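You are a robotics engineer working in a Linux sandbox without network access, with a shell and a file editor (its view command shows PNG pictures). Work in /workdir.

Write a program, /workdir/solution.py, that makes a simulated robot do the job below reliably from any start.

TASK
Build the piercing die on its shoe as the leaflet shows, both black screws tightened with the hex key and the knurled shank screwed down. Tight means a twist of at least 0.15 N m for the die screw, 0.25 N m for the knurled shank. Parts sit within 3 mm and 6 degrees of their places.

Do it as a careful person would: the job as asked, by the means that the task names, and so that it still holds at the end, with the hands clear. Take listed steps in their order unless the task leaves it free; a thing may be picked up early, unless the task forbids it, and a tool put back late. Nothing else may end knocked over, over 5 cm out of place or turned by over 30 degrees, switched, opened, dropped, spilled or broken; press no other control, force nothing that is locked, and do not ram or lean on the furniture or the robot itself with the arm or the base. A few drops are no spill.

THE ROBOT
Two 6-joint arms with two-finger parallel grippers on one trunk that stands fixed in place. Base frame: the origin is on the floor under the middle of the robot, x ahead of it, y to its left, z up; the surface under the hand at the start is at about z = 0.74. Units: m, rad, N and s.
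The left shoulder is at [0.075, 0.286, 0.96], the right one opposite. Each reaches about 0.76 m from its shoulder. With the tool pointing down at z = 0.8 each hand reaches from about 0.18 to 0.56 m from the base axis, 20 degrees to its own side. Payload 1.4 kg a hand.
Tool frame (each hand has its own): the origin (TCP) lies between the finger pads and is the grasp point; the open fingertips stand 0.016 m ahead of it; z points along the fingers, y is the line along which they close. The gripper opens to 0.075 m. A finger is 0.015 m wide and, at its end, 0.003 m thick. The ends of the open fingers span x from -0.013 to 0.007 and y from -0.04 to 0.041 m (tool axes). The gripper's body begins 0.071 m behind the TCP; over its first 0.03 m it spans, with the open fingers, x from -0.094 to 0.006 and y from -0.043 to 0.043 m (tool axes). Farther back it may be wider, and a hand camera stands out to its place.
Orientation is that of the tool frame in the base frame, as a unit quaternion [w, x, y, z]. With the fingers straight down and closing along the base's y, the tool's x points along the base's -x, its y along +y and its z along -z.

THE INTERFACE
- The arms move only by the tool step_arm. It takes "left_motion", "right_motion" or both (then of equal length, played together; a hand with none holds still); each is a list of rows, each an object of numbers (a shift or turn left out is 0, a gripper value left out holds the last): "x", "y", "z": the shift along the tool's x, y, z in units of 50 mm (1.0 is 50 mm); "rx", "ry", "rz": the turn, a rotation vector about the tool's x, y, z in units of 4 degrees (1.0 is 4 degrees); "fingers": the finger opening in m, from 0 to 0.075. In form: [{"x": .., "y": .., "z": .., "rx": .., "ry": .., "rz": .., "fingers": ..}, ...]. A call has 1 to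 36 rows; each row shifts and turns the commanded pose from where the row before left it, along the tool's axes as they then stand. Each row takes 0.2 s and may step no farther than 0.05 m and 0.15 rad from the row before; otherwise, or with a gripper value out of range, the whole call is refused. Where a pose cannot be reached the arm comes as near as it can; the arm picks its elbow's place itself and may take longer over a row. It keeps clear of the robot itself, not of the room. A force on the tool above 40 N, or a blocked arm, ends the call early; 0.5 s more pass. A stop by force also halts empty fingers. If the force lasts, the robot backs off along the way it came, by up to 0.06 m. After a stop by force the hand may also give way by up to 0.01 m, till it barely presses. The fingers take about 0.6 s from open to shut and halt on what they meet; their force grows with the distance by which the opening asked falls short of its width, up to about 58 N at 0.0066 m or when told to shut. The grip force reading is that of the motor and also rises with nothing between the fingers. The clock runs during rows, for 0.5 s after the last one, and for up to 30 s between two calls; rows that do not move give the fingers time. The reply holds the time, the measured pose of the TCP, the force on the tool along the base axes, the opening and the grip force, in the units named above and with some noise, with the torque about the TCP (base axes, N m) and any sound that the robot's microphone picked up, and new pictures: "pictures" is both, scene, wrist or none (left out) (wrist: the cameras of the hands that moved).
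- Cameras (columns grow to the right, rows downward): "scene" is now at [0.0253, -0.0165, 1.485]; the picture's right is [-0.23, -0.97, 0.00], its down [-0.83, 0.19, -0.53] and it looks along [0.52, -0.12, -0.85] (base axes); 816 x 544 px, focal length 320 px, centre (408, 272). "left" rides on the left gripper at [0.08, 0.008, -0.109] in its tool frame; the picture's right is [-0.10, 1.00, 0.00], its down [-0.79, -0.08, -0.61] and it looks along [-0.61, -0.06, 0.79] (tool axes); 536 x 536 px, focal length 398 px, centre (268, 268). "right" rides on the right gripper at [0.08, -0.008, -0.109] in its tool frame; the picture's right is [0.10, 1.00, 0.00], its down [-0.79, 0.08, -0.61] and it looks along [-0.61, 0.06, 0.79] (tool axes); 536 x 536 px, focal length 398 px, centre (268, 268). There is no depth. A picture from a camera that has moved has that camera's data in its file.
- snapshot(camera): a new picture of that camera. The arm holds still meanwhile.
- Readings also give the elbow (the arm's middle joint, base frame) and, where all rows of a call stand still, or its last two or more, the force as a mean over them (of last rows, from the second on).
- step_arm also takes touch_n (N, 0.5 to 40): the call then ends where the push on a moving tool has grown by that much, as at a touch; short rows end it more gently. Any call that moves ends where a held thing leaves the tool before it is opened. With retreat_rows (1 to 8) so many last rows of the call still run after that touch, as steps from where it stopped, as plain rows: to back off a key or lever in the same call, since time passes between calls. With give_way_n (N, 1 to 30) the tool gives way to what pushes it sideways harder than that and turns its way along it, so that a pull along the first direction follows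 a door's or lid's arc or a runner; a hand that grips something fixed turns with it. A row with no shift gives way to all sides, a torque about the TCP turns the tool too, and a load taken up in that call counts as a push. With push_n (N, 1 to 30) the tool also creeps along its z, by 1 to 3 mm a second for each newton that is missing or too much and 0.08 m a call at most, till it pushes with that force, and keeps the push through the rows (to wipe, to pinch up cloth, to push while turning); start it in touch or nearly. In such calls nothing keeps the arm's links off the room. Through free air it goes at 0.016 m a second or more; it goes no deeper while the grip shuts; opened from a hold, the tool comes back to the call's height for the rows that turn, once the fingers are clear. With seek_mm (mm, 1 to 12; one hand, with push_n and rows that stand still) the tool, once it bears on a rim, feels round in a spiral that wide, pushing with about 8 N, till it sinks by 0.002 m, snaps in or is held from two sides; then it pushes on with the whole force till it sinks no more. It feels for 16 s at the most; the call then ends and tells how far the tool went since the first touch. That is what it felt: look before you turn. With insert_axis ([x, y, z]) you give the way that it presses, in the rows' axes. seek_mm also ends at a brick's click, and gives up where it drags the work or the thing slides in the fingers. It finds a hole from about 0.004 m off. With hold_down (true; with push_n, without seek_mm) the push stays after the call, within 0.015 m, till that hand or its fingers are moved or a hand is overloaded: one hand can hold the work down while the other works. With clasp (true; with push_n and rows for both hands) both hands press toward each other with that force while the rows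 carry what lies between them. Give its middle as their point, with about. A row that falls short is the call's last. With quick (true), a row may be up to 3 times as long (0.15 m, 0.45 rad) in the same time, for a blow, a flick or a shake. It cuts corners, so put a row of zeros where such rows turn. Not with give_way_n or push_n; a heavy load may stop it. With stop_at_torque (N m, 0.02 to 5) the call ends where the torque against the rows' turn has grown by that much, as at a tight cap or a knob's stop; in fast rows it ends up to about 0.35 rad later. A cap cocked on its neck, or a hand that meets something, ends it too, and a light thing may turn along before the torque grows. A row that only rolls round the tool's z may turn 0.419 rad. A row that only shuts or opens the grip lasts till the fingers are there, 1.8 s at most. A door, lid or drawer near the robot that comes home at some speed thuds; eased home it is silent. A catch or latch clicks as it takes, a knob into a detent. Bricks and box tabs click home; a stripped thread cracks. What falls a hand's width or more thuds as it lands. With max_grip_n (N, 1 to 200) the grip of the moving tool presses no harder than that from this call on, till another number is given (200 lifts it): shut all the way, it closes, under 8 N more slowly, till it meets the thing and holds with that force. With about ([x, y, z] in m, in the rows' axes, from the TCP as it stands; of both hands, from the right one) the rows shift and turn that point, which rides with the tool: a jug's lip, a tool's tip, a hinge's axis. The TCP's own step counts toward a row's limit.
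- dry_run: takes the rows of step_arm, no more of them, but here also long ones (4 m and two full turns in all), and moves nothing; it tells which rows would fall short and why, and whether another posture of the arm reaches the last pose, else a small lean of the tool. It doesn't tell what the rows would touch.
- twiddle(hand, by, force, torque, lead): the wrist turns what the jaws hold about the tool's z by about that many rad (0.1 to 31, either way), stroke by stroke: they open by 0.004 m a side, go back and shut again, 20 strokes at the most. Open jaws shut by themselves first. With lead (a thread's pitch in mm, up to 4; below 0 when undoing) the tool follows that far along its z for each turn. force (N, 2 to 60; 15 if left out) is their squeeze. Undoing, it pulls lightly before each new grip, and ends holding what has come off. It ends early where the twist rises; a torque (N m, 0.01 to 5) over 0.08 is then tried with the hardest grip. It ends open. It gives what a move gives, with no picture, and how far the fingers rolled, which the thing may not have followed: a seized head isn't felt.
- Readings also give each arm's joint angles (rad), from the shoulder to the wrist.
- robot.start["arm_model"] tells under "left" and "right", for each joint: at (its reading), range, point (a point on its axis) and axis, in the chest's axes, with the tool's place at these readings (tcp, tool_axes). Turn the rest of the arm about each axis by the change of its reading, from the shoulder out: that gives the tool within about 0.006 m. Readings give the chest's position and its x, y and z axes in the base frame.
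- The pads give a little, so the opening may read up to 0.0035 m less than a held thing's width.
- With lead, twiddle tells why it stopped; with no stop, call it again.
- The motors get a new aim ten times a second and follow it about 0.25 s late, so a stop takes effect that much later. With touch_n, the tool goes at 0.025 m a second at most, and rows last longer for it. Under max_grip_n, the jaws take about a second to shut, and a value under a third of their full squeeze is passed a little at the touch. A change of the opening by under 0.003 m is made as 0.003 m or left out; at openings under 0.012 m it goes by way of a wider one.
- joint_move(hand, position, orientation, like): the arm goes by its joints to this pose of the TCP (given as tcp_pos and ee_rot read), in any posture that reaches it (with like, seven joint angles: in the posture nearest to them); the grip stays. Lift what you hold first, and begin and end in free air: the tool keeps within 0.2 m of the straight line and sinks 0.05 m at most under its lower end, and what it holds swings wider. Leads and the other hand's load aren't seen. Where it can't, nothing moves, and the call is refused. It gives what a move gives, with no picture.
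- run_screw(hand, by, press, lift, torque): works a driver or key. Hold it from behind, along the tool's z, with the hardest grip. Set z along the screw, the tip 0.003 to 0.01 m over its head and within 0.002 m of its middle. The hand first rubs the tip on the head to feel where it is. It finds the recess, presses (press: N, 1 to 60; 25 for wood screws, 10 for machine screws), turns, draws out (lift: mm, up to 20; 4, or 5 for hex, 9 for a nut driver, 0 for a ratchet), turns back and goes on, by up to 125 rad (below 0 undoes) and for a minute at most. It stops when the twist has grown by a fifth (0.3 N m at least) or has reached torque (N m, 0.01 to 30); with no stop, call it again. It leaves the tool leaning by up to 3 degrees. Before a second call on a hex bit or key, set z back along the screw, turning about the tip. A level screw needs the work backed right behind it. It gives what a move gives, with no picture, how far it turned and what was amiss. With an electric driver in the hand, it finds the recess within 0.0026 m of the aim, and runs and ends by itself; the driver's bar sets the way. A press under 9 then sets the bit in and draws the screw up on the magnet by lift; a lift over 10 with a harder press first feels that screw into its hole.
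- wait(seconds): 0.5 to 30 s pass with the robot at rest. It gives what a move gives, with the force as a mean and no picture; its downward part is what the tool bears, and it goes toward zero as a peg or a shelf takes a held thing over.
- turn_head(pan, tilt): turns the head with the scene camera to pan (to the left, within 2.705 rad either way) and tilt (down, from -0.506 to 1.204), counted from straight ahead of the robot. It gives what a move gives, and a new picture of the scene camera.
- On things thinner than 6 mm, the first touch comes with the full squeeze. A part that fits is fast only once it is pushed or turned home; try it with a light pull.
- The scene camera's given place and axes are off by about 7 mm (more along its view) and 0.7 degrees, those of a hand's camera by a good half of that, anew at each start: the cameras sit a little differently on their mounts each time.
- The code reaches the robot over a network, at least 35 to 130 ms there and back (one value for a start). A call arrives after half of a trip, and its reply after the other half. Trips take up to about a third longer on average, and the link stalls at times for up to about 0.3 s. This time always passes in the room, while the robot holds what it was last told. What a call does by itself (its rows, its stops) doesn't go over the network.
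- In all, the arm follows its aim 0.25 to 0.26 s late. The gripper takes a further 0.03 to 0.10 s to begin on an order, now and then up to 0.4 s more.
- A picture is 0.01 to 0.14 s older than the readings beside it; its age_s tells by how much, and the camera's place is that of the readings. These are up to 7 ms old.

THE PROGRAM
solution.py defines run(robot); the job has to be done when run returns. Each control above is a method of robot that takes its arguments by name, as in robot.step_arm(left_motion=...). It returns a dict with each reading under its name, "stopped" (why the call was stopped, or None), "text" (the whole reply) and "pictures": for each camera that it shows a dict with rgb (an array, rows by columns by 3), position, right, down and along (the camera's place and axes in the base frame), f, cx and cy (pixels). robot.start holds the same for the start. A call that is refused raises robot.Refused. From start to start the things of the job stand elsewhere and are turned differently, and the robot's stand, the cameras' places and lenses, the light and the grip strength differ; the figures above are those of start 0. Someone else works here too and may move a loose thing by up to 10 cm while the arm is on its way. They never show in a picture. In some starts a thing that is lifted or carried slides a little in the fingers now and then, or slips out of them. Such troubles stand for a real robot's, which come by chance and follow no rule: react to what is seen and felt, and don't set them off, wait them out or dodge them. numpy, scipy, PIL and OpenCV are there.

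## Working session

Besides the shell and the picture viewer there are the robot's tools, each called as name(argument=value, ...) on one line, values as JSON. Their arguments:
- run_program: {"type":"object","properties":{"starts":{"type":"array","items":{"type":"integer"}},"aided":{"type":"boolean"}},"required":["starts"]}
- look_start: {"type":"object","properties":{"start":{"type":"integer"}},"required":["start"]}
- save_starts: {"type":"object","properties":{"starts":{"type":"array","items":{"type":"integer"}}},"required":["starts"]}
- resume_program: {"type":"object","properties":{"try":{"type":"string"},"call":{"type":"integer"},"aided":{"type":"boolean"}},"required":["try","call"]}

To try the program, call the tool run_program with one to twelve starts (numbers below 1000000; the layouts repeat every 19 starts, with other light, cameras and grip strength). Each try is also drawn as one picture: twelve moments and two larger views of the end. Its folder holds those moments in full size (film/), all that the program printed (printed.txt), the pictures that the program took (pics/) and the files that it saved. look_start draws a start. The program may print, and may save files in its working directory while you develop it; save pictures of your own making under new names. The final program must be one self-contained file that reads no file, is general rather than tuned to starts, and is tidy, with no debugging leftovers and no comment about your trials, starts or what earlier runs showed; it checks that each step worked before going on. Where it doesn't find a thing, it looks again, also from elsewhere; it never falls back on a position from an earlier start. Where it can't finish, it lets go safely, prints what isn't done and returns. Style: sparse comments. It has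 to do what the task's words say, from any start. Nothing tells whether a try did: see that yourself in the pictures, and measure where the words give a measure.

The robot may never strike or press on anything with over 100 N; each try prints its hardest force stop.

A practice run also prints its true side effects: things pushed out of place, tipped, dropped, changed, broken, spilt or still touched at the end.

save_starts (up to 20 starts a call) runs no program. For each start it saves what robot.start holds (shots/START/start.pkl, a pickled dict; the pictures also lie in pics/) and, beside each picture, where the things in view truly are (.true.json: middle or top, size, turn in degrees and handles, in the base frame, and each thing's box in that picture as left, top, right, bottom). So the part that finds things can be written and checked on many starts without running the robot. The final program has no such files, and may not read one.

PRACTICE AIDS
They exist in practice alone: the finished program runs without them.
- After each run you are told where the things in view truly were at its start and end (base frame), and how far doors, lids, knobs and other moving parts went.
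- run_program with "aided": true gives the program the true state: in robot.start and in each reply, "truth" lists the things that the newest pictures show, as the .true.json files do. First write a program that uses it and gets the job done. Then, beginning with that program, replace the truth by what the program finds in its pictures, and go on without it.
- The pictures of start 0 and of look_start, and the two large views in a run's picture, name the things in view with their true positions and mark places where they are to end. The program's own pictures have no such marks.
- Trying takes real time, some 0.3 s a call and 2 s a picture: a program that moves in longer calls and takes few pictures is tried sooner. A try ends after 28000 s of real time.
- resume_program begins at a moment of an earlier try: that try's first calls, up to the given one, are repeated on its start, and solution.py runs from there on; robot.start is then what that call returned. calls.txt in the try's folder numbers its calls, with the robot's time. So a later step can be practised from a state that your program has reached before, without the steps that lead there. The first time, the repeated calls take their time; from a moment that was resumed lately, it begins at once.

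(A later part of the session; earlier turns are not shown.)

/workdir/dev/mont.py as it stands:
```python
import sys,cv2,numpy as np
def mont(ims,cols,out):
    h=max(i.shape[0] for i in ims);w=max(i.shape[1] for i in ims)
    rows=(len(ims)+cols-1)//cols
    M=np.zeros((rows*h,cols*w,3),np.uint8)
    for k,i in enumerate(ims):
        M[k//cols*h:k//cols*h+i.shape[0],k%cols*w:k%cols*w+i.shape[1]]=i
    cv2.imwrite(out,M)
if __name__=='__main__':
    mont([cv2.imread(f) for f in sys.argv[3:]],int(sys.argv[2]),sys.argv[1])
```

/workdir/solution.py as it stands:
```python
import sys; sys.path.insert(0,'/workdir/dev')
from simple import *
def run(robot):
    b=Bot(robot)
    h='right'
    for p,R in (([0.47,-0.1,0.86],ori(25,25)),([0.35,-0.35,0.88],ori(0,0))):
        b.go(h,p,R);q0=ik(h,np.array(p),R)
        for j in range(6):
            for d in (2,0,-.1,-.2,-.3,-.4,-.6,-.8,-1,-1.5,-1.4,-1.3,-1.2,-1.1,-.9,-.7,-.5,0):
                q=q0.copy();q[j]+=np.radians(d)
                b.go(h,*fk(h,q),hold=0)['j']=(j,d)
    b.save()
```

View /workdir/v/a.png

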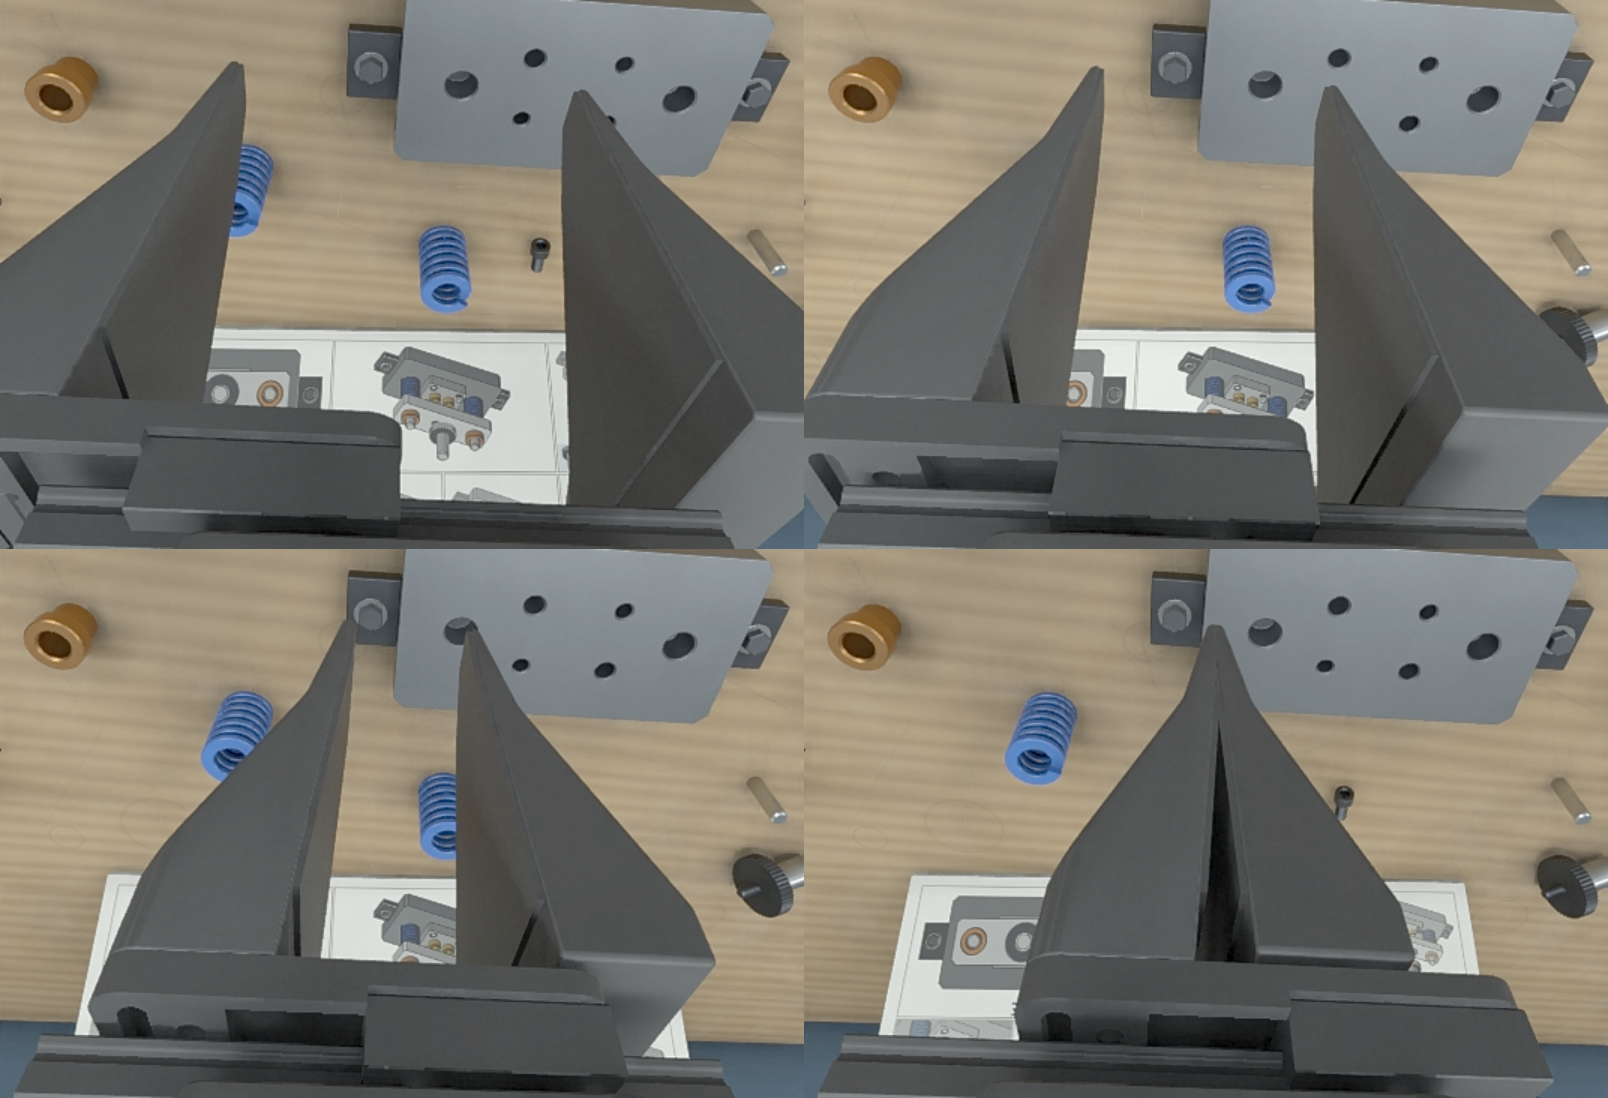

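```bash
mkdir -p /workdir/src; cd /workdir; cat > src/m0_geom.py <<'E'
"""Builds the piercing die on its shoe.

Lengths are in mm. The world frame is the base frame with z = 0 on the bench top.
"""
from itertools import product

import cv2
import numpy as np
from scipy.spatial.transform import Rotation
import pickle, time, os  #dbg

cv2.setNumThreads(1)
rad = np.radians
norm = np.linalg.norm
BENCH = np.array([0, 0, 740.0])
UP = np.array([0, 0, 1.0])


class Trouble(Exception):
    """A step did not work out."""


LOG = []  #dbg
def note(*a):  #dbg
    with open('notes.txt', 'a') as f:  #dbg
        print(*[np.round(x, 2) if isinstance(x, (float, np.ndarray, np.floating)) else x for x in a], file=f)  #dbg
np.set_printoptions(precision=2, suppress=True, linewidth=170)  #dbg


# ---------------------------------------------------------------- geometry

def shift(x=0.0, y=0.0, z=0.0):
    return np.array([[1, 0, 0, x], [0, 1, 0, y], [0, 0, 1, z], [0, 0, 0, 1.0]])


def rot_x(a):
    c, s = np.cos(a), np.sin(a)
    return np.array([[1, 0, 0, 0], [0, c, -s, 0], [0, s, c, 0], [0, 0, 0, 1]])


def rot_y(a):
    c, s = np.cos(a), np.sin(a)
    return np.array([[c, 0, s, 0], [0, 1, 0, 0], [-s, 0, c, 0], [0, 0, 0, 1]])


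def rot_z(a):
    c, s = np.cos(a), np.sin(a)
    return np.array([[c, -s, 0, 0], [s, c, 0, 0], [0, 0, 1, 0], [0, 0, 0, 1]])


def frame(R, p):
    T = np.eye(4)
    T[:3, :3], T[:3, 3] = R, p
    return T


def inverse(T):
    return frame(T[:3, :3].T, -T[:3, 3] @ T[:3, :3])


def apply(T, points):
    return np.asarray(points) @ T[:3, :3].T + T[:3, 3]


def twist(x):
    """Pose from a shift and a rotation vector."""
    return frame(cv2.Rodrigues(np.array(x[3:6], float))[0], x[:3])


def untwist(T):
    return np.r_[T[:3, 3], Rotation.from_matrix(T[:3, :3]).as_rotvec()]


def adjoint(T):
    A = np.zeros((6, 6))
    A[:3, :3] = A[3:, 3:] = T[:3, :3]
    A[:3, 3:] = np.cross(T[:3, 3], T[:3, :3], axisb=0, axisc=0)
    return A


def flat(x, y, yaw=0.0, z=0.0):
    return shift(x, y, z) @ rot_z(yaw)


def yaw_of(T):
    return np.arctan2(T[1, 0], T[0, 0])


def wrap(a, period=2 * np.pi):
    return (a + period / 2) % period - period / 2


def unit(v):
    return v / np.maximum(norm(v, axis=-1, keepdims=True), 1e-9)


def blend(A, B, t):
    return A @ twist(untwist(inverse(A) @ B) * t)


DOWN = np.diag([-1.0, 1, -1, 1])


def pointing(heading, tilt):
    """Tool turned down, its fingers leaning by tilt toward heading, the camera on the other side."""
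    return rot_z(heading) @ rot_y(-tilt) @ DOWN
E
cat > src/m1_arm.py <<'E'


# ---------------------------------------------------------------- arms

WRIST = np.array([44, 0, 166.3])
UPPER, FORE, CRANK = 264.0, np.hypot(245, 60), np.arctan2(245, 60)
JOINT_AXES = (2, 1, 1, 1, 0, 2)
LINK_MASS = np.array([0, 1.0, 0.8, 0.4, 0, 0.9])
# Slices of a finger along the tool's z: (z, lowest x, thickness). Its straight edge is at x = 7.
FINGER = np.array([(16, -3, 3), (0, -19, 6.5), (-20, -38, 14), (-35, -56, 24), (-45, -76, 33), (-60, -94, 36)])
# An arm's errors: joint zeros, sag of joints 2 to 5, backlash of joint 1, shoulder pose, camera pose.
ZERO, SAG, LASH, MOUNT, CAMERA = slice(0, 6), slice(6, 10), 10, slice(11, 17), slice(17, 23)
ERROR_MEAN = np.r_[np.zeros(6), rad([0, 0.7, 1, 1]), rad(0.09), np.zeros(12)]
ERROR_SPREAD = np.r_[rad([1.5] * 6), rad([0.3, 0.5, 1, 1]), rad(0.04),
                     6, 6, 6, rad([0.7, 0.7, 0.01]), 5, 5, 5, rad([0.6] * 3)]


class Arm:
    """Kinematics of one arm, with a model of how its true pose differs from its readings."""

    def __init__(self, name, start):
        self.name = name
        self.side = 1 if name == 'left' else -1
        self.base = np.array([60, 300.0 * self.side, 220])
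        swing = sorted((2.583 * self.side, -3.019 * self.side))
        self.low = np.array([swing[0], -1.536, 0.45, -1.536, -1.536, -2.059])
        self.high = np.array([swing[1], 2.059, 2.95, 1.536, 1.536, 2.059])
        self.error = ERROR_MEAN.copy()
        self.slack = 0.0
        self.q = None
        self.read(start)
        self.command = self.reading
        self.opening = self.width
        self.mount = inverse(self.reading) @ camera_frame(start['pictures'][name])

    def read(self, reply):
        w, x, y, z = reply[self.name + '_ee_rot']
        self.reading = frame(Rotation.from_quat([x, y, z, w]).as_matrix(),
                             1000 * np.array(reply[self.name + '_tcp_pos']) - BENCH)
        self.force = np.array(reply[self.name + '_contact_force'])
        self.torque = np.array(reply[self.name + '_ft_torque'])
        self.width = 1000 * reply[self.name + '_gripper_width']
        q = self.solve(self.reading, clamp=True)
        if self.q is not None:
            self.slack = np.clip(self.slack - (q[0] - self.q[0]) / ERROR_MEAN[LASH], -1, 1)
        self.q = q

    def chain(self, q):
        """Frames of the six joints and of the tool."""
        frames = [shift(*self.base) @ rot_z(q[0])]
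        for step in (shift(20) @ rot_y(q[1]), shift(z=UPPER) @ rot_y(q[2] - np.pi / 2),
                     shift(245, 0, 60) @ rot_y(q[3] - np.pi / 2), shift(z=-74) @ rot_x(q[4]),
                     rot_z(q[5]), DOWN @ shift(*WRIST)):
            frames.append(frames[-1] @ step)
        return np.array(frames)

    def solve(self, T, clamp=False):
        """Joint angles for a pose, None where it is too far."""
        w = T[:3, 3] - T[:3, :3] @ WRIST - self.base
        swing = np.arctan2(w[1], w[0])
        M = rot_z(-swing) @ T @ DOWN
        pitch = np.arctan2(M[0, 2], M[2, 2])
        r, z = np.hypot(w[0], w[1]) - 20 + 74 * np.sin(pitch), w[2] + 74 * np.cos(pitch)
        c = (r * r + z * z - UPPER ** 2 - FORE ** 2) / (2 * UPPER * FORE)
        if abs(c) > 1 and not clamp:
            return None
        bend = np.arccos(np.clip(c, -1, 1))
        shoulder = np.arctan2(r, z) - np.arctan2(FORE * np.sin(bend), UPPER + FORE * np.cos(bend))
        elbow = bend - CRANK + np.pi / 2
        return np.array([swing, shoulder, elbow, pitch - shoulder - elbow + np.pi,
                         np.arcsin(np.clip(-M[1, 2], -1, 1)), np.arctan2(M[1, 0], M[1, 1])])

    def load(self, q):
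        """Gravity's torque on each joint in N m."""
        F = self.chain(q)
        p = F[:, :3, 3]
        centres = np.array([p[0], (p[1] + p[2]) / 2, (p[2] + p[3]) / 2, p[4], p[4], p[5] - 46 * F[5, :3, 2]])
        mass = np.cumsum(LINK_MASS[::-1])[::-1]
        lever = np.cumsum((centres * LINK_MASS[:, None])[::-1], 0)[::-1] - mass[:, None] * p[:6]
        axes = F[range(6), :3, JOINT_AXES]
        return 0.0098 * (lever[:, 0] * axes[:, 1] - lever[:, 1] * axes[:, 0])

    def deflection(self, load, slack):
        d = self.error[ZERO].copy()
        d[1:5] += self.error[SAG] * load[1:5]
        d[0] += self.error[LASH] * slack
        return d

    def stand(self):
        return shift(*self.base) @ twist(self.error[MOUNT]) @ shift(*-self.base)

    def true_chain(self, q, slack):
        return self.stand() @ self.chain(q + self.deflection(self.load(q), slack))

    @property
    def pose(self):
        return self.true_chain(self.q, self.slack)[6]

    @property
    def eye(self):
        """The camera's pose in the tool frame."""
        return self.mount @ twist(self.error[CAMERA])

    def joints_for(self, T, clamp=False):
        """The joint readings at which the tool is truly at T."""
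        q = self.solve(inverse(self.stand()) @ T, clamp)
        if q is None:
            return None
        return q - self.deflection(self.load(q - self.deflection(self.load(q), 0)), 0)

    def margin(self, T):
        """How far the joints stay from their limits at T, in rad."""
        q = self.solve(inverse(self.stand()) @ T)
        if q is None:
            return -1.0
        q = q - self.error[ZERO]
        return min((q - self.low).min(), (self.high - q).min())

    def camera_jacobian(self, q, slack):
        """The camera's pose, and its motion in its own frame for a change of each error."""
        F = self.true_chain(q, slack)
        camera = F[6] @ self.eye
        back = inverse(camera)
        joints = np.array([adjoint(back @ F[i])[:, 3 + JOINT_AXES[i]] for i in range(6)]).T
        return camera, np.c_[joints, joints[:, 1:5] * self.load(q)[1:5], joints[:, 0] * slack,
                             adjoint(back @ shift(*self.base)), np.eye(6)]

    def around(self, swing, radius, z, tilt=0.0, roll=0.0):
        """Tool pose in cylinder coordinates about the shoulder; angles in degrees."""
        return (flat(*self.base[:2], rad(swing)) @ shift(radius, 0, z) @ rot_y(-rad(tilt))
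                @ rot_z(rad(roll)) @ DOWN)

    def arc(self, A, B):
        """Poses from A to B that swing about the shoulder and turn each wrist joint evenly."""
        ends = []
        for T in (A, B):
            q = self.solve(T, clamp=True)
            local = apply(rot_z(-q[0]), T[:3, 3] - self.base)
            ends.append(np.r_[local, q[0], q[1] + q[2] + q[3] - np.pi, q[4], q[5]])
        change = ends[1] - ends[0]
        count = int(max(norm(change[:3]) + 500 * abs(change[3]), 300 * abs(change[3:]).sum()) / 25) + 1
        path = []
        for t in np.arange(1, count + 1) / count:
            x, y, z, swing, pitch, lean, roll = ends[0] + t * change
            path.append(shift(*self.base) @ rot_z(swing) @ shift(x, y, z) @ rot_y(pitch) @ rot_x(lean)
                        @ rot_z(roll) @ DOWN)
        return path
E
cat > src/m2_view.py <<'E'


# ---------------------------------------------------------------- pictures

def camera_frame(picture):
    u, _, v = np.linalg.svd(np.c_[picture['right'], picture['down'], picture['along']])
    return frame(u @ v, 1000 * np.array(picture['position']) - BENCH)


def sample(image, pixels):
    """Bilinear look-up at an array of (column, row)."""
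    points = np.asarray(pixels, np.float32).reshape(-1, 2)
    count = len(points)
    grid = np.zeros((-(-count // 1024) * 1024 or 1024, 2), np.float32)
    grid[:count] = points
    values = cv2.remap(image, grid.reshape(-1, 1024, 2), None, cv2.INTER_LINEAR)
    return values.reshape(len(grid), *image.shape[2:])[:count].reshape(*np.shape(pixels)[:-1], *image.shape[2:])


class View:
    """A picture with its camera's pose; that of a hand camera follows the arm's calibration."""

    def __init__(self, picture, arm=None):
        self.rgb = np.ascontiguousarray(picture['rgb'])
        self.f = picture['f']
        self.centre = np.array([picture['cx'], picture['cy']]) - 0.5
        self.arm = arm
        self.pose = camera_frame(picture)
        if arm:
            self.q, self.slack, self.width = arm.q, arm.slack, arm.width
        self.update()

    def update(self):
        self.free = np.zeros(self.rgb.shape[:2], np.uint8)
        self.free[2:-2, 2:-2] = 1
        if self.arm:
            self.tool = self.arm.true_chain(self.q, self.slack)[6]
            self.pose = self.tool @ self.arm.eye
            self.hide_fingers()

    def hide_fingers(self):
        for side in (-1, 1):
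            slices = [[(x, side * (self.width / 2 + y), z) for x, y in ((7, 0), (7, thick), (low, 0))]
                      for z, low, thick in FINGER]
            for a, b in zip(slices, slices[1:]):
                self.hide(apply(self.tool, a + b), 4)
        self.hide(apply(self.tool, list(product((7, 50), (-90, 90), (-56,)))), 4)

    def hide(self, points, border=2):
        local = apply(inverse(self.pose), points)
        if (local[:, 2] > 5).all():
            hull = cv2.convexHull(np.round(self.pixels(local)).astype(np.int32))
            cv2.fillConvexPoly(self.free, hull, 0)
            cv2.polylines(self.free, [hull], True, 0, 2 * border)

    def pixels(self, local):
        return local[..., :2] / np.maximum(local[..., 2:], 1) * self.f + self.centre

    def project(self, points):
        return self.pixels(apply(inverse(self.pose), points))

    def on_plane(self, pixels, z):
        rays = (np.asarray(pixels) - self.centre) / self.f @ self.pose[:3, :2].T + self.pose[:3, 2]
        return self.pose[:3, 3] + rays * (z - self.pose[2, 3]) / np.minimum(rays[..., 2:], -1e-3)

    def shows(self, pixels):
        return sample(self.free, pixels) > 0

    @property
    def image(self):
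        return cv2.GaussianBlur(self.rgb.astype(np.float32), (0, 0), 0.7)
E
cat > src/m5_body.py <<'E'


# ---------------------------------------------------------------- motion

class Body:
    """Moves the arms to true poses and takes pictures."""

    def __init__(self, robot):
        self.robot = robot
        self.arms = [Arm(name, robot.start) for name in ('left', 'right')]

    def take(self, reply):
        for arm in self.arms:
            arm.read(reply)
        self.reply = reply
        self.calls = getattr(self, 'calls', 0) + 1  #dbg
        if reply.get('truth'): self.truth = reply['truth']  #dbg
        return reply

    def send(self, arm, commands, fingers=None, **options):
        """Plays commanded poses, one a row. Returns whether it was stopped."""
        for first in range(0, len(commands), 36):
            rows = []
            for T in commands[first:first + 36]:
                step = untwist(inverse(arm.command) @ T) / np.r_[[50] * 3, [rad(4)] * 3]
                rows.append(dict(zip(('x', 'y', 'z', 'rx', 'ry', 'rz'), step.tolist())))
                arm.command = T
            if fingers is not None:
                arm.opening = float(np.clip(fingers, 0, 75))
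                rows[0]['fingers'] = arm.opening / 1000
            reply = self.take(self.robot.step_arm(**{arm.name + '_motion': rows}, **options))
            if reply['stopped'] or any('out of reach' in key or key.startswith('stopped ') for key in reply):
                note('  stop', arm.name, reply['stopped'], [k for k in reply if 'reach' in k], arm.force)  #dbg
                arm.command = arm.reading
                return True
        return False

    def follow(self, arm, path, speed=45.0, rest=0, **options):
        """Goes through true poses at speed mm a row."""
        corners = [arm.command] + [arm.chain(np.clip(arm.joints_for(T, True), arm.low, arm.high))[6] for T in path]
        steps = [untwist(inverse(A) @ B) for A, B in zip(corners, corners[1:])]
        reach = np.cumsum([0] + [max(norm(s[:3]), 330 * norm(s[3:]), 1e-6) for s in steps])
        count = int(reach[-1] / speed) + 1
        commands = []
        for at in np.interp(np.arange(1, count + 1) / count * reach[-1], reach, range(len(corners))):
            i = min(int(at), len(steps) - 1)
            commands.append(corners[i] @ twist(steps[i] * (at - i)))
        return self.send(arm, commands + commands[-1:] * rest, **options)

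    def swing(self, arm, T, **options):
        return self.follow(arm, arm.arc(arm.pose, T), **options)

    def look(self, arm):
        return View(self.take(self.robot.snapshot(camera=arm.name))['pictures'][arm.name], arm)

    def park(self, arm):
        self.swing(arm, arm.around(75 * arm.side, 260, 260))
E
cat > dev/build.py <<'E'
import sys,glob,re,os
os.chdir('/workdir')
final='final' in sys.argv
main=[a for a in sys.argv[1:] if a!='final']
files=sorted(f for f in glob.glob('src/m*.py') if not (main and 'main' in f))+main
s=''.join(open(f).read() for f in files)
if final:
    s=''.join(l for l in s.splitlines(True) if '#dbg' not in l)
    s=re.sub(r'\n{4,}','\n\n\n',s)
open('solution.py','w').write(s)
open('dev/lib.py','w').write(''.join(open(f).read() for f in sorted(glob.glob('src/m*.py'))))
compile(s,'solution.py','exec')
E
cat > dev/x_survey.py <<'E'


def run(robot):
    b=Body(robot);out=dict(start={k:v for k,v in robot.start.items() if k!='pictures'},views=[],truth=[])
    out['start']['pictures']={k:{a:c for a,c in v.items() if a!='rgb'} for k,v in robot.start['pictures'].items()}
    for a in b.arms: b.park(a)
    for pan in (0.3,-0.3):
        r=robot.turn_head(pan=pan,tilt=1.0);out['views'].append(('scene',r['pictures']['scene'],None,None,None));out['truth'].append(r.get('truth'))
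    for a in b.arms:
        for sw,rr,z,t in [(s,230,230,-5) for s in (55,27,0,-27,-55)]+[(s,370,230,12) for s in (-55,-33,-11,11,33,55)]:
            if b.swing(a,a.around(sw*a.side,rr,z,t),rest=1): print('stop',a.name,sw,rr)
            r=b.take(robot.snapshot(camera=a.name));out['views'].append((a.name,r['pictures'][a.name],a.q,a.slack,a.width));out['truth'].append(r.get('truth'))
        b.park(a)
    pickle.dump(out,open('log.pkl','wb'))
E
python dev/build.py dev/x_survey.py; cd dev; python - <<'E'
from lib import *
d=pickle.load(open('../shots/1/start.pkl','rb'))
for n in ('left','right'):
    a=Arm(n,d);print(a.q,untwist(inverse(a.chain(a.q)[6])@a.reading),a.load(a.q),untwist(inverse(a.pose)@a.reading))
    print(a.joints_for(a.pose)-a.q,a.mount)
    for sw,rr,z,t in [(75,260,260,0),(55,230,230,-5),(-55,370,230,12)]: print(a.margin(a.around(sw*a.side,rr,z,t)),a.solve(a.around(sw*a.side,rr,z,t)))
    c,J=a.camera_jacobian(a.q,.5)
    for i in range(23):
        a.error[i]+=1e-5;c2=a.camera_jacobian(a.q,.5)[0];a.error[i]-=1e-5
        e=abs(untwist(inverse(c)@c2)/1e-5-J[:,i]).max()
        if e>.05: print(i,e)
E
df -h /workdir | tail -1
```

```text
[ 0.48  0.09  1.81  1.24  0.01 -0.47] [-0.  0.  0. -0. -0.  0.] [ 0.    4.76  4.19  0.   -0.    0.  ] [-11.65   6.13 -11.19  -0.02  -0.05  -0.  ]
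[ 0.  0.  0.  0. -0.  0.] [[  -0.1    -0.79   -0.61   79.49]
 [   0.99   -0.08   -0.06    8.47]
 [   0.     -0.61    0.79 -109.21]
 [   0.      0.      0.      1.  ]]
0.1327657917219014 [ 1.31  0.12  1.62  1.4  -0.    0.  ]
0.18727709499579714 [ 0.96  0.09  1.79  1.35 -0.    0.  ]
0.3896525881908648 [-0.96  0.35  1.43  1.15  0.    0.  ]
[ 0.28  0.23  1.64  1.27  0.01 -0.27] [ 0. -0. -0.  0.  0.  0.] [ 0.    5.72  4.2   0.01 -0.    0.  ] [-12.38   3.53 -11.08  -0.01  -0.05  -0.  ]
[-0.  0.  0.  0. -0.  0.] [[   0.1    -0.79   -0.61   80.12]
 [   1.      0.08    0.06   -9.04]
 [   0.     -0.61    0.79 -110.2 ]
 [   0.      0.      0.      1.  ]]
0.1327657917219014 [-1.31  0.12  1.62  1.4  -0.   -0.  ]
0.18727709499579714 [-0.96  0.09  1.79  1.35  0.   -0.  ]
0.3896525881908648 [ 0.96  0.35  1.43  1.15 -0.   -0.  ]
/dev/vda        252G  1.9G   80G   3% /
```

```bash
cd /workdir; sed -i "s|^    pickle.dump(out|    robot.turn_head(pan=2.6,tilt=-0.4)\n    pickle.dump(out|" dev/x_survey.py; python dev/build.py dev/x_survey.py
```

```text
(no output)
```

run_program(starts=[2], aided=true)

```text
start 2: the program crashed; ended at 10 s after 6 calls; force stops 0; side effects: none; picture: runs/009_start2/film.png
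truly, at the start (base frame, m): guide pillar middle [0.393, 0.32, 0.801], turned -90.0 degrees; dowel pin middle [0.231, 0.273, 0.757], turned 53.0 degrees; die button middle [0.361, 0.134, 0.749], turned 57.0 degrees; die spring middle [0.341, -0.324, 0.765], turned -91.0 degrees; guide bush middle [0.2, -0.126, 0.753], turned 93.0 degrees; punch middle [0.542, 0.072, 0.764], turned -108.0 degrees; guide pillar middle [0.393, 0.27, 0.801], turned -90.0 degrees; dowel pin middle [0.272, -0.043, 0.757], turned 32.0 degrees; die button middle [0.365, 0.4, 0.752], turned 60.0 degrees; die spring middle [0.524, -0.286, 0.765], turned -66.0 degrees; guide bush middle [0.49, -0.11, 0.753], turned 75.0 degrees; punch middle [0.415, 0.008, 0.764], turned -28.0 degrees; die block middle [0.395, -0.191, 0.748], turned -29.0 degrees; punch plate middle [0.331, -0.423, 0.749], turned -174.0 degrees; die screw middle [0.237, -0.057, 0.745], turned -50.0 degrees; die screw middle [0.496, 0.273, 0.745], turned -112.0 degrees
truly, at the end (base frame, m): guide pillar middle [0.393, 0.32, 0.801], turned -90.0 degrees; dowel pin middle [0.231, 0.273, 0.757], turned 53.0 degrees; die button middle [0.361, 0.134, 0.749], turned 57.0 degrees; die spring middle [0.341, -0.324, 0.765], turned -91.0 degrees; guide bush middle [0.2, -0.126, 0.753], turned 93.0 degrees; punch middle [0.542, 0.072, 0.764], turned -108.0 degrees; guide pillar middle [0.393, 0.27, 0.801], turned -90.0 degrees; dowel pin middle [0.272, -0.043, 0.757], turned 32.0 degrees; die button middle [0.365, 0.4, 0.752], turned 60.0 degrees; die spring middle [0.524, -0.286, 0.765], turned -66.0 degrees; guide bush middle [0.49, -0.11, 0.753], turned 75.0 degrees; punch middle [0.415, 0.008, 0.764], turned -28.0 degrees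; die block middle [0.395, -0.191, 0.748], turned -29.0 degrees; punch plate middle [0.331, -0.423, 0.749], turned -174.0 degrees; die screw middle [0.237, -0.057, 0.745], turned -50.0 degrees; die screw middle [0.496, 0.273, 0.745], turned -112.0 degrees
Traceback (most recent call last):
  File "solution.py", line 393, in run
    r=b.take(robot.snapshot(camera=a.name));out['views'].append((a.name,r['pictures'][a.name],a.q,a.slack,a.width));out['truth'].append(r.get('truth'))
  File "solution.py", line 338, in take
    arm.read(reply)
    ~~~~~~~~^^^^^^^
  File "solution.py", line 143, in read
    w, x, y, z = reply[self.name + '_ee_rot']
                 ~~~~~^^^^^^^^^^^^^^^^^^^^^^^
KeyError: 'left_ee_rot'
```

```bash
cd /workdir; sed -i "s|r=b.take(robot.snapshot(camera=a.name));|r=robot.snapshot(camera=a.name);|" dev/x_survey.py; sed -i "s|View(self.take(self.robot.snapshot(camera=arm.name))\['pictures'\]|View(self.robot.snapshot(camera=arm.name)['pictures']|" src/m2_view.py src/m5_body.py; python dev/build.py dev/x_survey.py
```

```text
(no output)
```

run_program(starts=[2,6,10,11,13,16], aided=true)

```text
start 2: the program ran to its end; ended at 50 s after 51 calls; force stops 0; side effects: none; picture: runs/010_start2/film.png
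truly, at the start (base frame, m): guide pillar middle [0.393, 0.32, 0.801], turned -90.0 degrees; dowel pin middle [0.231, 0.273, 0.757], turned 53.0 degrees; die button middle [0.361, 0.134, 0.749], turned 57.0 degrees; die spring middle [0.341, -0.324, 0.765], turned -91.0 degrees; guide bush middle [0.2, -0.126, 0.753], turned 93.0 degrees; punch middle [0.542, 0.072, 0.764], turned -108.0 degrees; guide pillar middle [0.393, 0.27, 0.801], turned -90.0 degrees; dowel pin middle [0.272, -0.043, 0.757], turned 32.0 degrees; die button middle [0.365, 0.4, 0.752], turned 60.0 degrees; die spring middle [0.524, -0.286, 0.765], turned -66.0 degrees; guide bush middle [0.49, -0.11, 0.753], turned 75.0 degrees; punch middle [0.415, 0.008, 0.764], turned -28.0 degrees; die block middle [0.395, -0.191, 0.748], turned -29.0 degrees; punch plate middle [0.331, -0.423, 0.749], turned -174.0 degrees; die screw middle [0.237, -0.057, 0.745], turned -50.0 degrees; die screw middle [0.496, 0.273, 0.745], turned -112.0 degrees
truly, at the end (base frame, m): punch plate middle [0.331, -0.423, 0.749], turned -174.0 degrees

start 6: the program ran to its end; ended at 51 s after 51 calls; force stops 0; side effects: none; picture: runs/010_start6/film.png
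truly, at the start (base frame, m): dowel pin middle [0.603, 0.152, 0.757], turned 38.0 degrees; die button middle [0.339, 0.273, 0.752], turned -14.0 degrees; die spring middle [0.474, -0.258, 0.765], turned -132.0 degrees; guide bush middle [0.628, -0.336, 0.753], turned 16.0 degrees; punch middle [0.405, 0.367, 0.764], turned -26.0 degrees; guide pillar middle [0.543, 0.22, 0.801], turned -90.0 degrees; dowel pin middle [0.429, 0.021, 0.757], turned 0.0 degrees; die button middle [0.73, 0.241, 0.752], turned 157.0 degrees; die spring middle [0.609, -0.072, 0.765], turned -179.0 degrees; guide bush middle [0.415, -0.262, 0.753], turned 161.0 degrees; punch middle [0.541, -0.199, 0.764], turned 98.0 degrees; die block middle [0.629, 0.056, 0.748], turned -148.0 degrees; punch plate middle [0.466, -0.541, 0.749], turned -8.0 degrees; die screw middle [0.334, 0.219, 0.745], turned -16.0 degrees; die screw middle [0.346, 0.116, 0.745], turned 129.0 degrees; knurled shank middle [0.434, 0.142, 0.781], turned -146.0 degrees
truly, at the end (base frame, m): punch plate middle [0.466, -0.541, 0.749], turned -8.0 degrees

start 10: the program ran to its end; ended at 52 s after 51 calls; force stops 0; side effects: none; picture: runs/010_start10/film.png
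truly, at the start (base frame, m): guide pillar middle [0.543, 0.22, 0.801], turned -90.0 degrees; dowel pin middle [0.587, -0.014, 0.757], turned -38.0 degrees; die button middle [0.43, -0.002, 0.752], turned 83.0 degrees; guide bush middle [0.374, -0.194, 0.753], turned -37.0 degrees; punch middle [0.368, -0.016, 0.764], turned 57.0 degrees; guide pillar middle [0.543, 0.17, 0.801], turned -90.0 degrees; dowel pin middle [0.521, 0.28, 0.745], turned 91.0 degrees; die button middle [0.406, -0.114, 0.752], turned 1.0 degrees; die spring middle [0.428, -0.058, 0.765], turned 76.0 degrees; punch middle [0.556, 0.062, 0.764], turned 72.0 degrees; die block middle [0.523, -0.293, 0.748], turned -118.0 degrees; punch plate middle [0.394, -0.373, 0.749], turned 59.0 degrees; die screw middle [0.684, 0.146, 0.745], turned -37.0 degrees; knurled shank middle [0.631, 0.066, 0.759], turned 138.0 degrees; red hex key middle [0.618, -0.49, 0.805], turned -90.0 degrees
truly, at the end (base frame, m):

start 11: the program ran to its end; ended at 53 s after 51 calls; force stops 0; side effects: none; picture: runs/010_start11/film.png
truly, at the start (base frame, m): guide pillar middle [0.493, 0.02, 0.801], turned -90.0 degrees; dowel pin middle [0.47, -0.145, 0.745], turned 91.0 degrees; die button middle [0.592, -0.228, 0.752], turned -157.0 degrees; die spring middle [0.593, -0.31, 0.765], turned -51.0 degrees; guide bush middle [0.563, -0.41, 0.753], turned 141.0 degrees; punch middle [0.268, -0.14, 0.764], turned -49.0 degrees; guide pillar middle [0.493, -0.03, 0.801], turned -90.0 degrees; dowel pin middle [0.273, 0.0, 0.757], turned 141.0 degrees; die button middle [0.393, -0.187, 0.752], turned 148.0 degrees; die spring middle [0.37, -0.68, 0.765], turned -109.0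 degrees; guide bush middle [0.343, -0.433, 0.753], turned -73.0 degrees; punch middle [0.297, -0.04, 0.764], turned 120.0 degrees; die block middle [0.564, -0.508, 0.748], turned 109.0 degrees; punch plate middle [0.391, -0.557, 0.749], turned 34.0 degrees; die screw middle [0.33, -0.109, 0.745], turned -119.0 degrees; die screw middle [0.548, -0.164, 0.745], turned 70.0 degrees
truly, at the end (base frame, m): die spring middle [0.37, -0.68, 0.765], turned -109.0 degrees; punch plate middle [0.391, -0.557, 0.749], turned 34.0 degrees

start 13: the program ran to its end; ended at 50 s after 51 calls; force stops 0; side effects: none; picture: runs/010_start13/film.png
truly, at the start (base frame, m): guide pillar middle [0.543, 0.37, 0.801], turned -90.0 degrees; dowel pin middle [0.65, 0.235, 0.757], turned 108.0 degrees; die button middle [0.631, 0.06, 0.752], turned -134.0 degrees; die spring middle [0.399, -0.391, 0.765], turned -151.0 degrees; guide bush middle [0.613, -0.055, 0.753], turned -33.0 degrees; punch middle [0.408, 0.469, 0.764], turned 22.0 degrees; guide pillar middle [0.543, 0.32, 0.801], turned -90.0 degrees; dowel pin middle [0.473, 0.464, 0.757], turned -170.0 degrees; die button middle [0.352, 0.273, 0.752], turned -38.0 degrees; die spring middle [0.399, -0.07, 0.765], turned -2.0 degrees; guide bush middle [0.512, -0.21, 0.753], turned -127.0 degrees; punch middle [0.627, 0.446, 0.764], turned -30.0 degrees; die block middle [0.608, -0.148, 0.748], turned -24.0 degrees; punch plate middle [0.406, -0.187, 0.749], turned 58.0 degrees; die screw middle [0.328, 0.063, 0.745], turned -149.0 degrees; die screw middle [0.576, 0.16, 0.745], turned -127.0 degrees
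truly, at the end (base frame, m):

start 16: the program ran to its end; ended at 51 s after 51 calls; force stops 0; side effects: none; picture: runs/010_start16/film.png
truly, at the start (base frame, m): guide pillar middle [0.393, 0.52, 0.801], turned -90.0 degrees; dowel pin middle [0.289, 0.346, 0.757], turned 101.0 degrees; die button middle [0.442, 0.257, 0.752], turned 6.0 degrees; die spring middle [0.498, 0.075, 0.765], turned -119.0 degrees; guide bush middle [0.407, -0.101, 0.753], turned -162.0 degrees; punch middle [0.506, 0.312, 0.764], turned 8.0 degrees; guide pillar middle [0.393, 0.47, 0.801], turned -90.0 degrees; die spring middle [0.34, -0.136, 0.765], turned 28.0 degrees; guide bush middle [0.402, -0.034, 0.753], turned -63.0 degrees; die block middle [0.481, 0.16, 0.748], turned 54.0 degrees; punch plate middle [0.246, 0.025, 0.749], turned -158.0 degrees; die screw middle [0.511, 0.491, 0.745], turned 150.0 degrees; die screw middle [0.415, 0.356, 0.745], turned -21.0 degrees; knurled shank middle [0.213, 0.401, 0.759], turned 79.0 degrees; red hex key middle [0.468, -0.19, 0.805], turned -90.0 degrees; leaflet middle [0.664, 0.273, 0.873], turned -94.0 degrees
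truly, at the end (base frame, m): guide pillar middle [0.393, 0.52, 0.801], turned -90.0 degrees; die button middle [0.247, 0.655, 0.752], turned 79.0 degrees
```

```bash
cd /workdir; ls runs; python - <<'E'
import pickle,sys,glob,cv2
sys.path.insert(0,'dev')
from mont import mont
d=pickle.load(open(glob.glob('runs/*_start11/log.pkl')[-1],'rb'))
mont([cv2.resize(v[1]['rgb'][:,:,::-1],None,fx=.5,fy=.5,interpolation=cv2.INTER_AREA) for v in d['views'][2:]],6,'v/a.png')
mont([pickle.load(open(f,'rb'))['views'][0][1]['rgb'][:,:,::-1] for f in glob.glob('runs/010*/log.pkl')[:4]],2,'v/b.png')
print([len(t or []) for t in d['truth']])
E
```

```text
002_start1
003_start1
004_start1
005_start1
006_start1
006_start20
006_start39
006_start58
007_start58
008_start3
009_start2
010_start10
010_start11
010_start13
010_start16
010_start2
010_start6
[16, 16, 16, 16, 16, 16, 16, 16, 16, 16, 16, 16, 16, 16, 16, 16, 16, 16, 16, 16, 16, 16, 16, 16]
```

View /workdir/v/a.png

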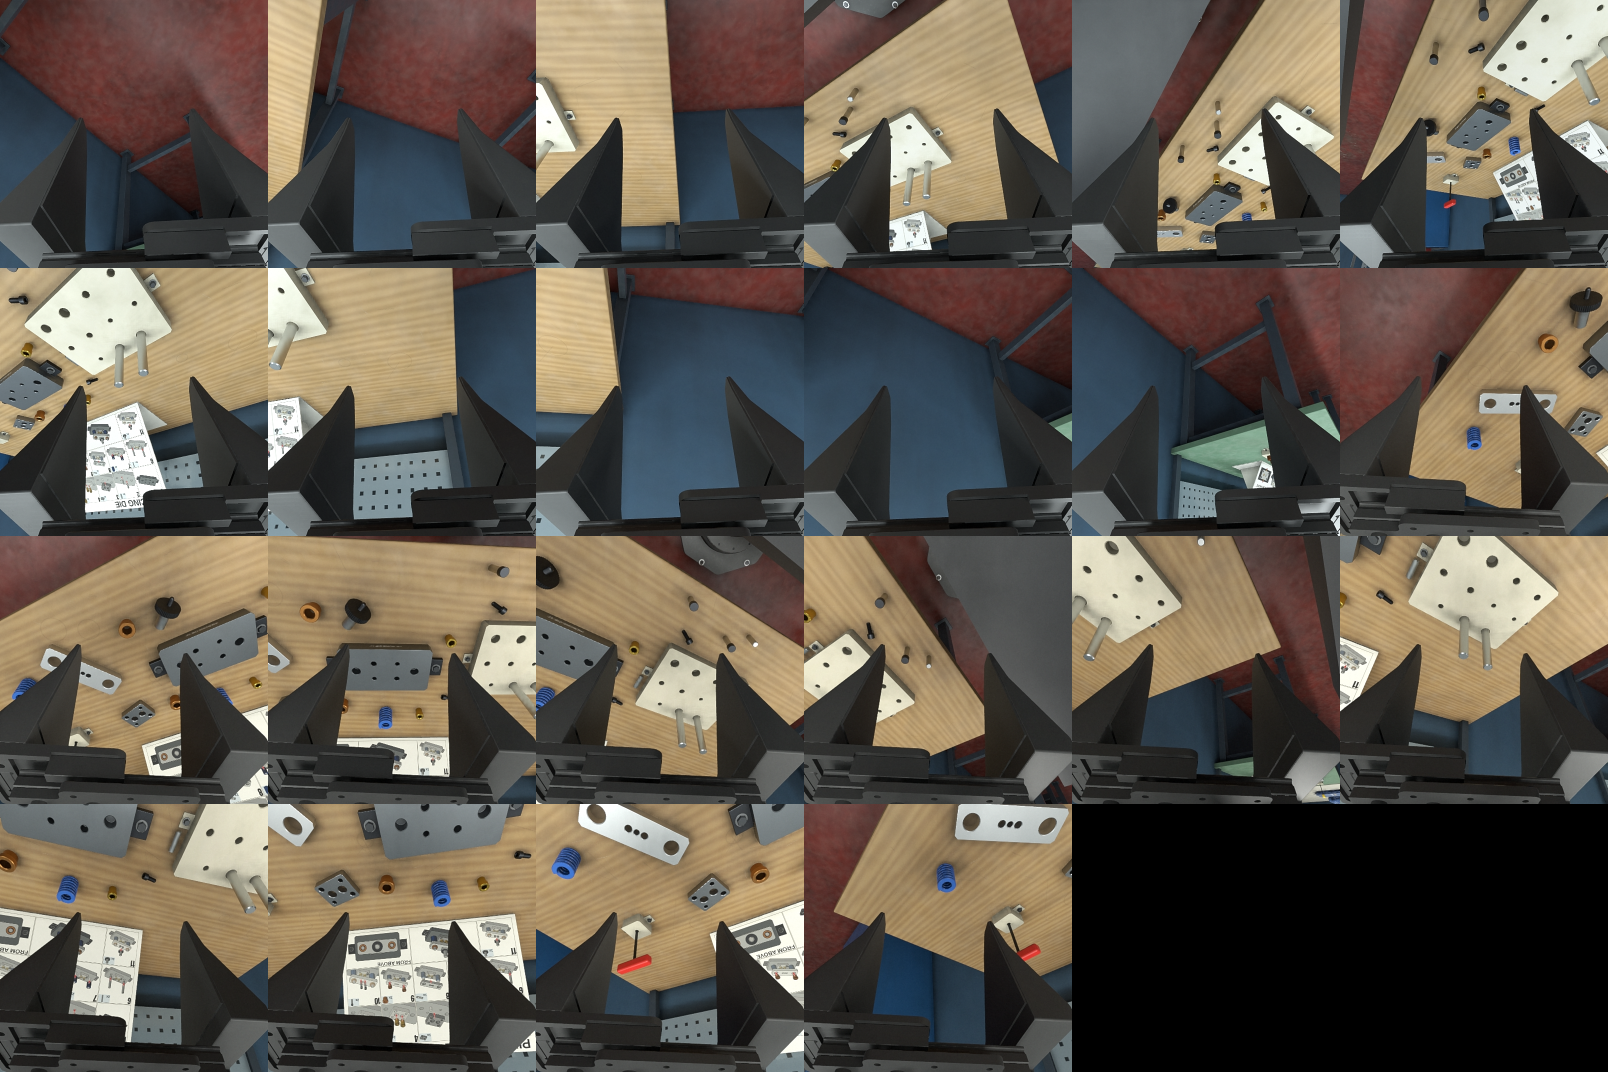

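View /workdir/v/b.png

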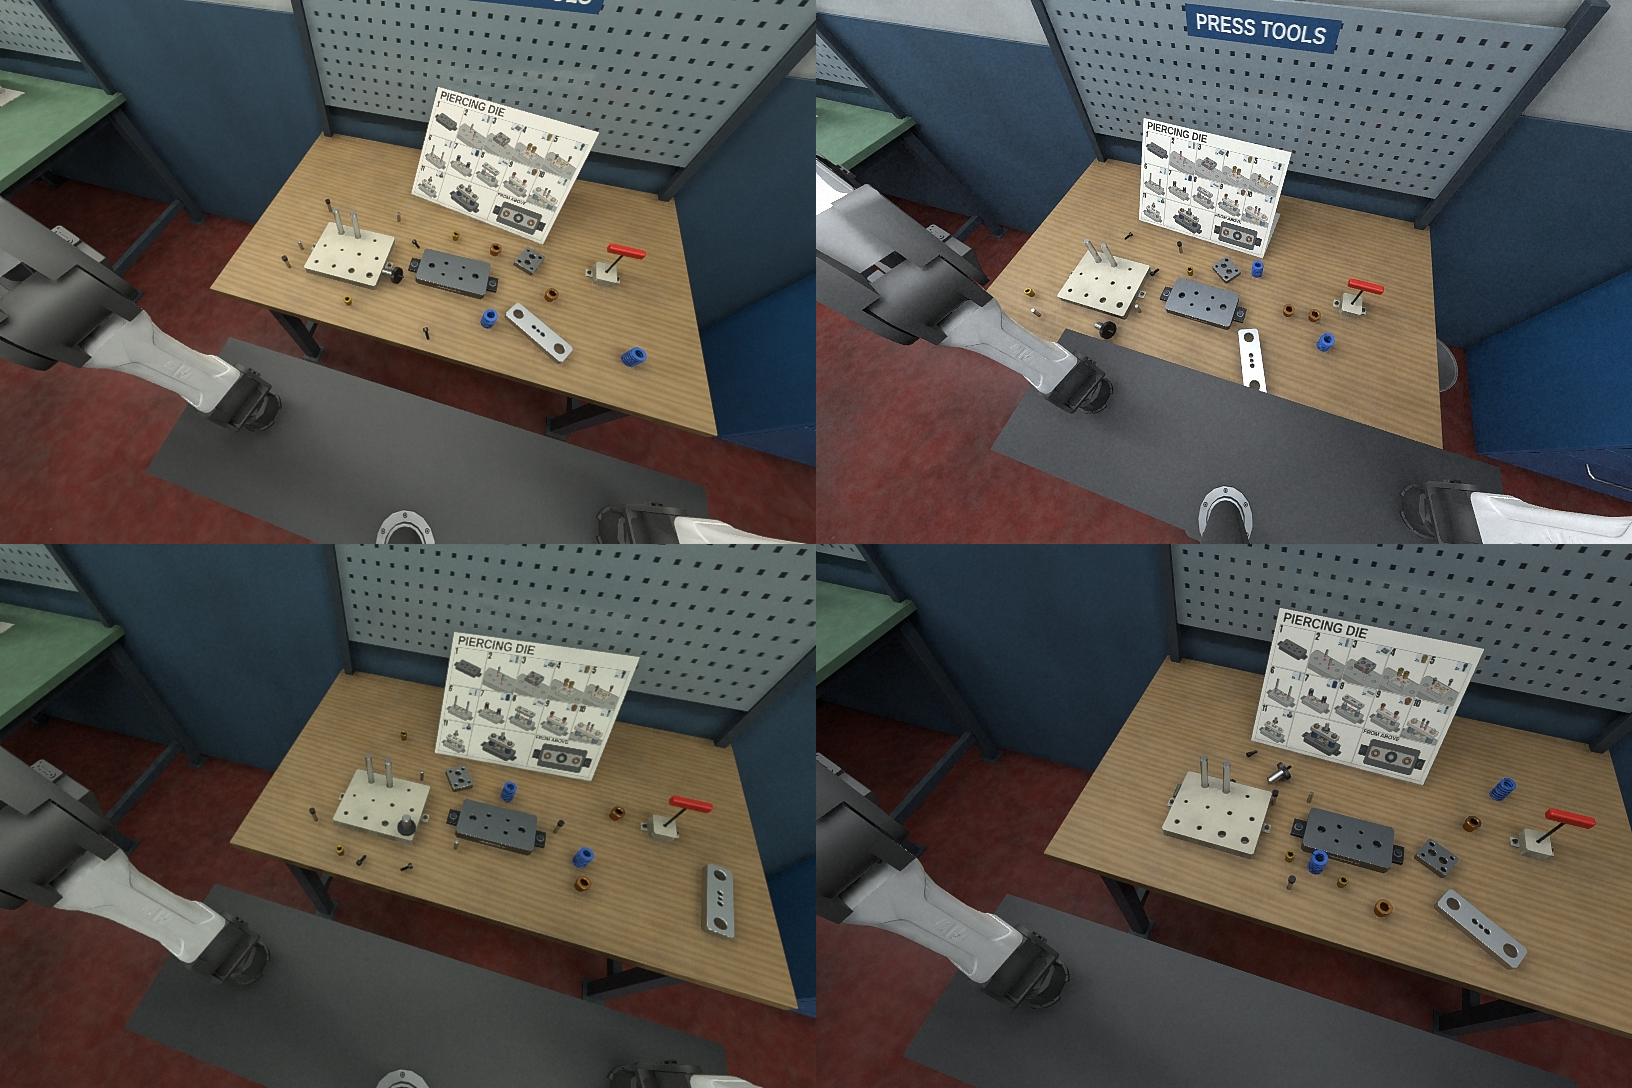

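```bash
cd /workdir; cat > dev/data.py <<'E'
from lib import *
import glob
from mont import mont
def load(f):
    d=pickle.load(open(f,'rb'))
    arms={n:Arm(n,d['start']) for n in('left','right')};V=[]
    for n,p,q,sl,w in d['views']:
        a=arms.get(n)
        if a: a.q,a.slack,a.width=q,sl,w
        V.append(View(p,a))
    T={}
    for L in d['truth']:
        for t in L or []: T[(t['name'],tuple(np.round(t['centre'],2)))]=t
    return arms,V,list(T.values())
def ortho(v,x0,x1,y0,y1,z,s):
    x,y=np.meshgrid(np.arange(x1,x0,-s),np.arange(y1,y0,-s),indexing='ij')
    return sample(v.rgb,v.project(np.dstack([x,y,0*x+z])))[:,:,::-1].copy()
E
cd dev; python - <<'E'
from data import *
ims=[]
for f in sorted(glob.glob('../runs/010*/log.pkl')):
    arms,V,T=load(f);im=ortho(V[1],0,1000,-1000,1000,0,2.5)
    for y in range(-1000,1001,200): cv2.putText(im,str(y),(int((1000-y)/2.5),395),0,.35,(0,255,0));cv2.line(im,(int((1000-y)/2.5),0),(int((1000-y)/2.5),400),(0,255,0))
    for x in range(0,1000,200): cv2.line(im,(0,int((1000-x)/2.5)),(800,int((1000-x)/2.5)),(0,255,0))
    ims.append(im);print(f,len(T),[(t['name'],t['centre'],t['size'],t['yaw']) for t in T if t['name'] in('leaflet','red hex key')],V[0].f,V[0].pose[:3,3])
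mont(ims,2,'../v/a.png')
arms,V,T=load('../runs/010_start13/log.pkl')
print(V[0].on_plane(np.array([[231,338],[146,469],[706,490]]),153))
E
```

```text
../runs/010_start10/log.pkl 17 [] 402.7 [ 24.8  22.  746. ]
../runs/010_start11/log.pkl 16 [] 323.6 [ 24.8  21.7 746. ]
../runs/010_start13/log.pkl 16 [] 326.4 [ 24.9  21.7 746. ]
../runs/010_start16/log.pkl 17 [] 306.1 [ 24.5  22.  745.7]
../runs/010_start2/log.pkl 16 [] 335.4 [ 24.6  21.9 745.8]
../runs/010_start6/log.pkl 16 [] 352.7 [ 24.7  21.8 745.8]
[[ 146.36  411.74  153.  ]
 [ -78.77  415.23  153.  ]
 [ 147.16 -412.27  153.  ]]
```

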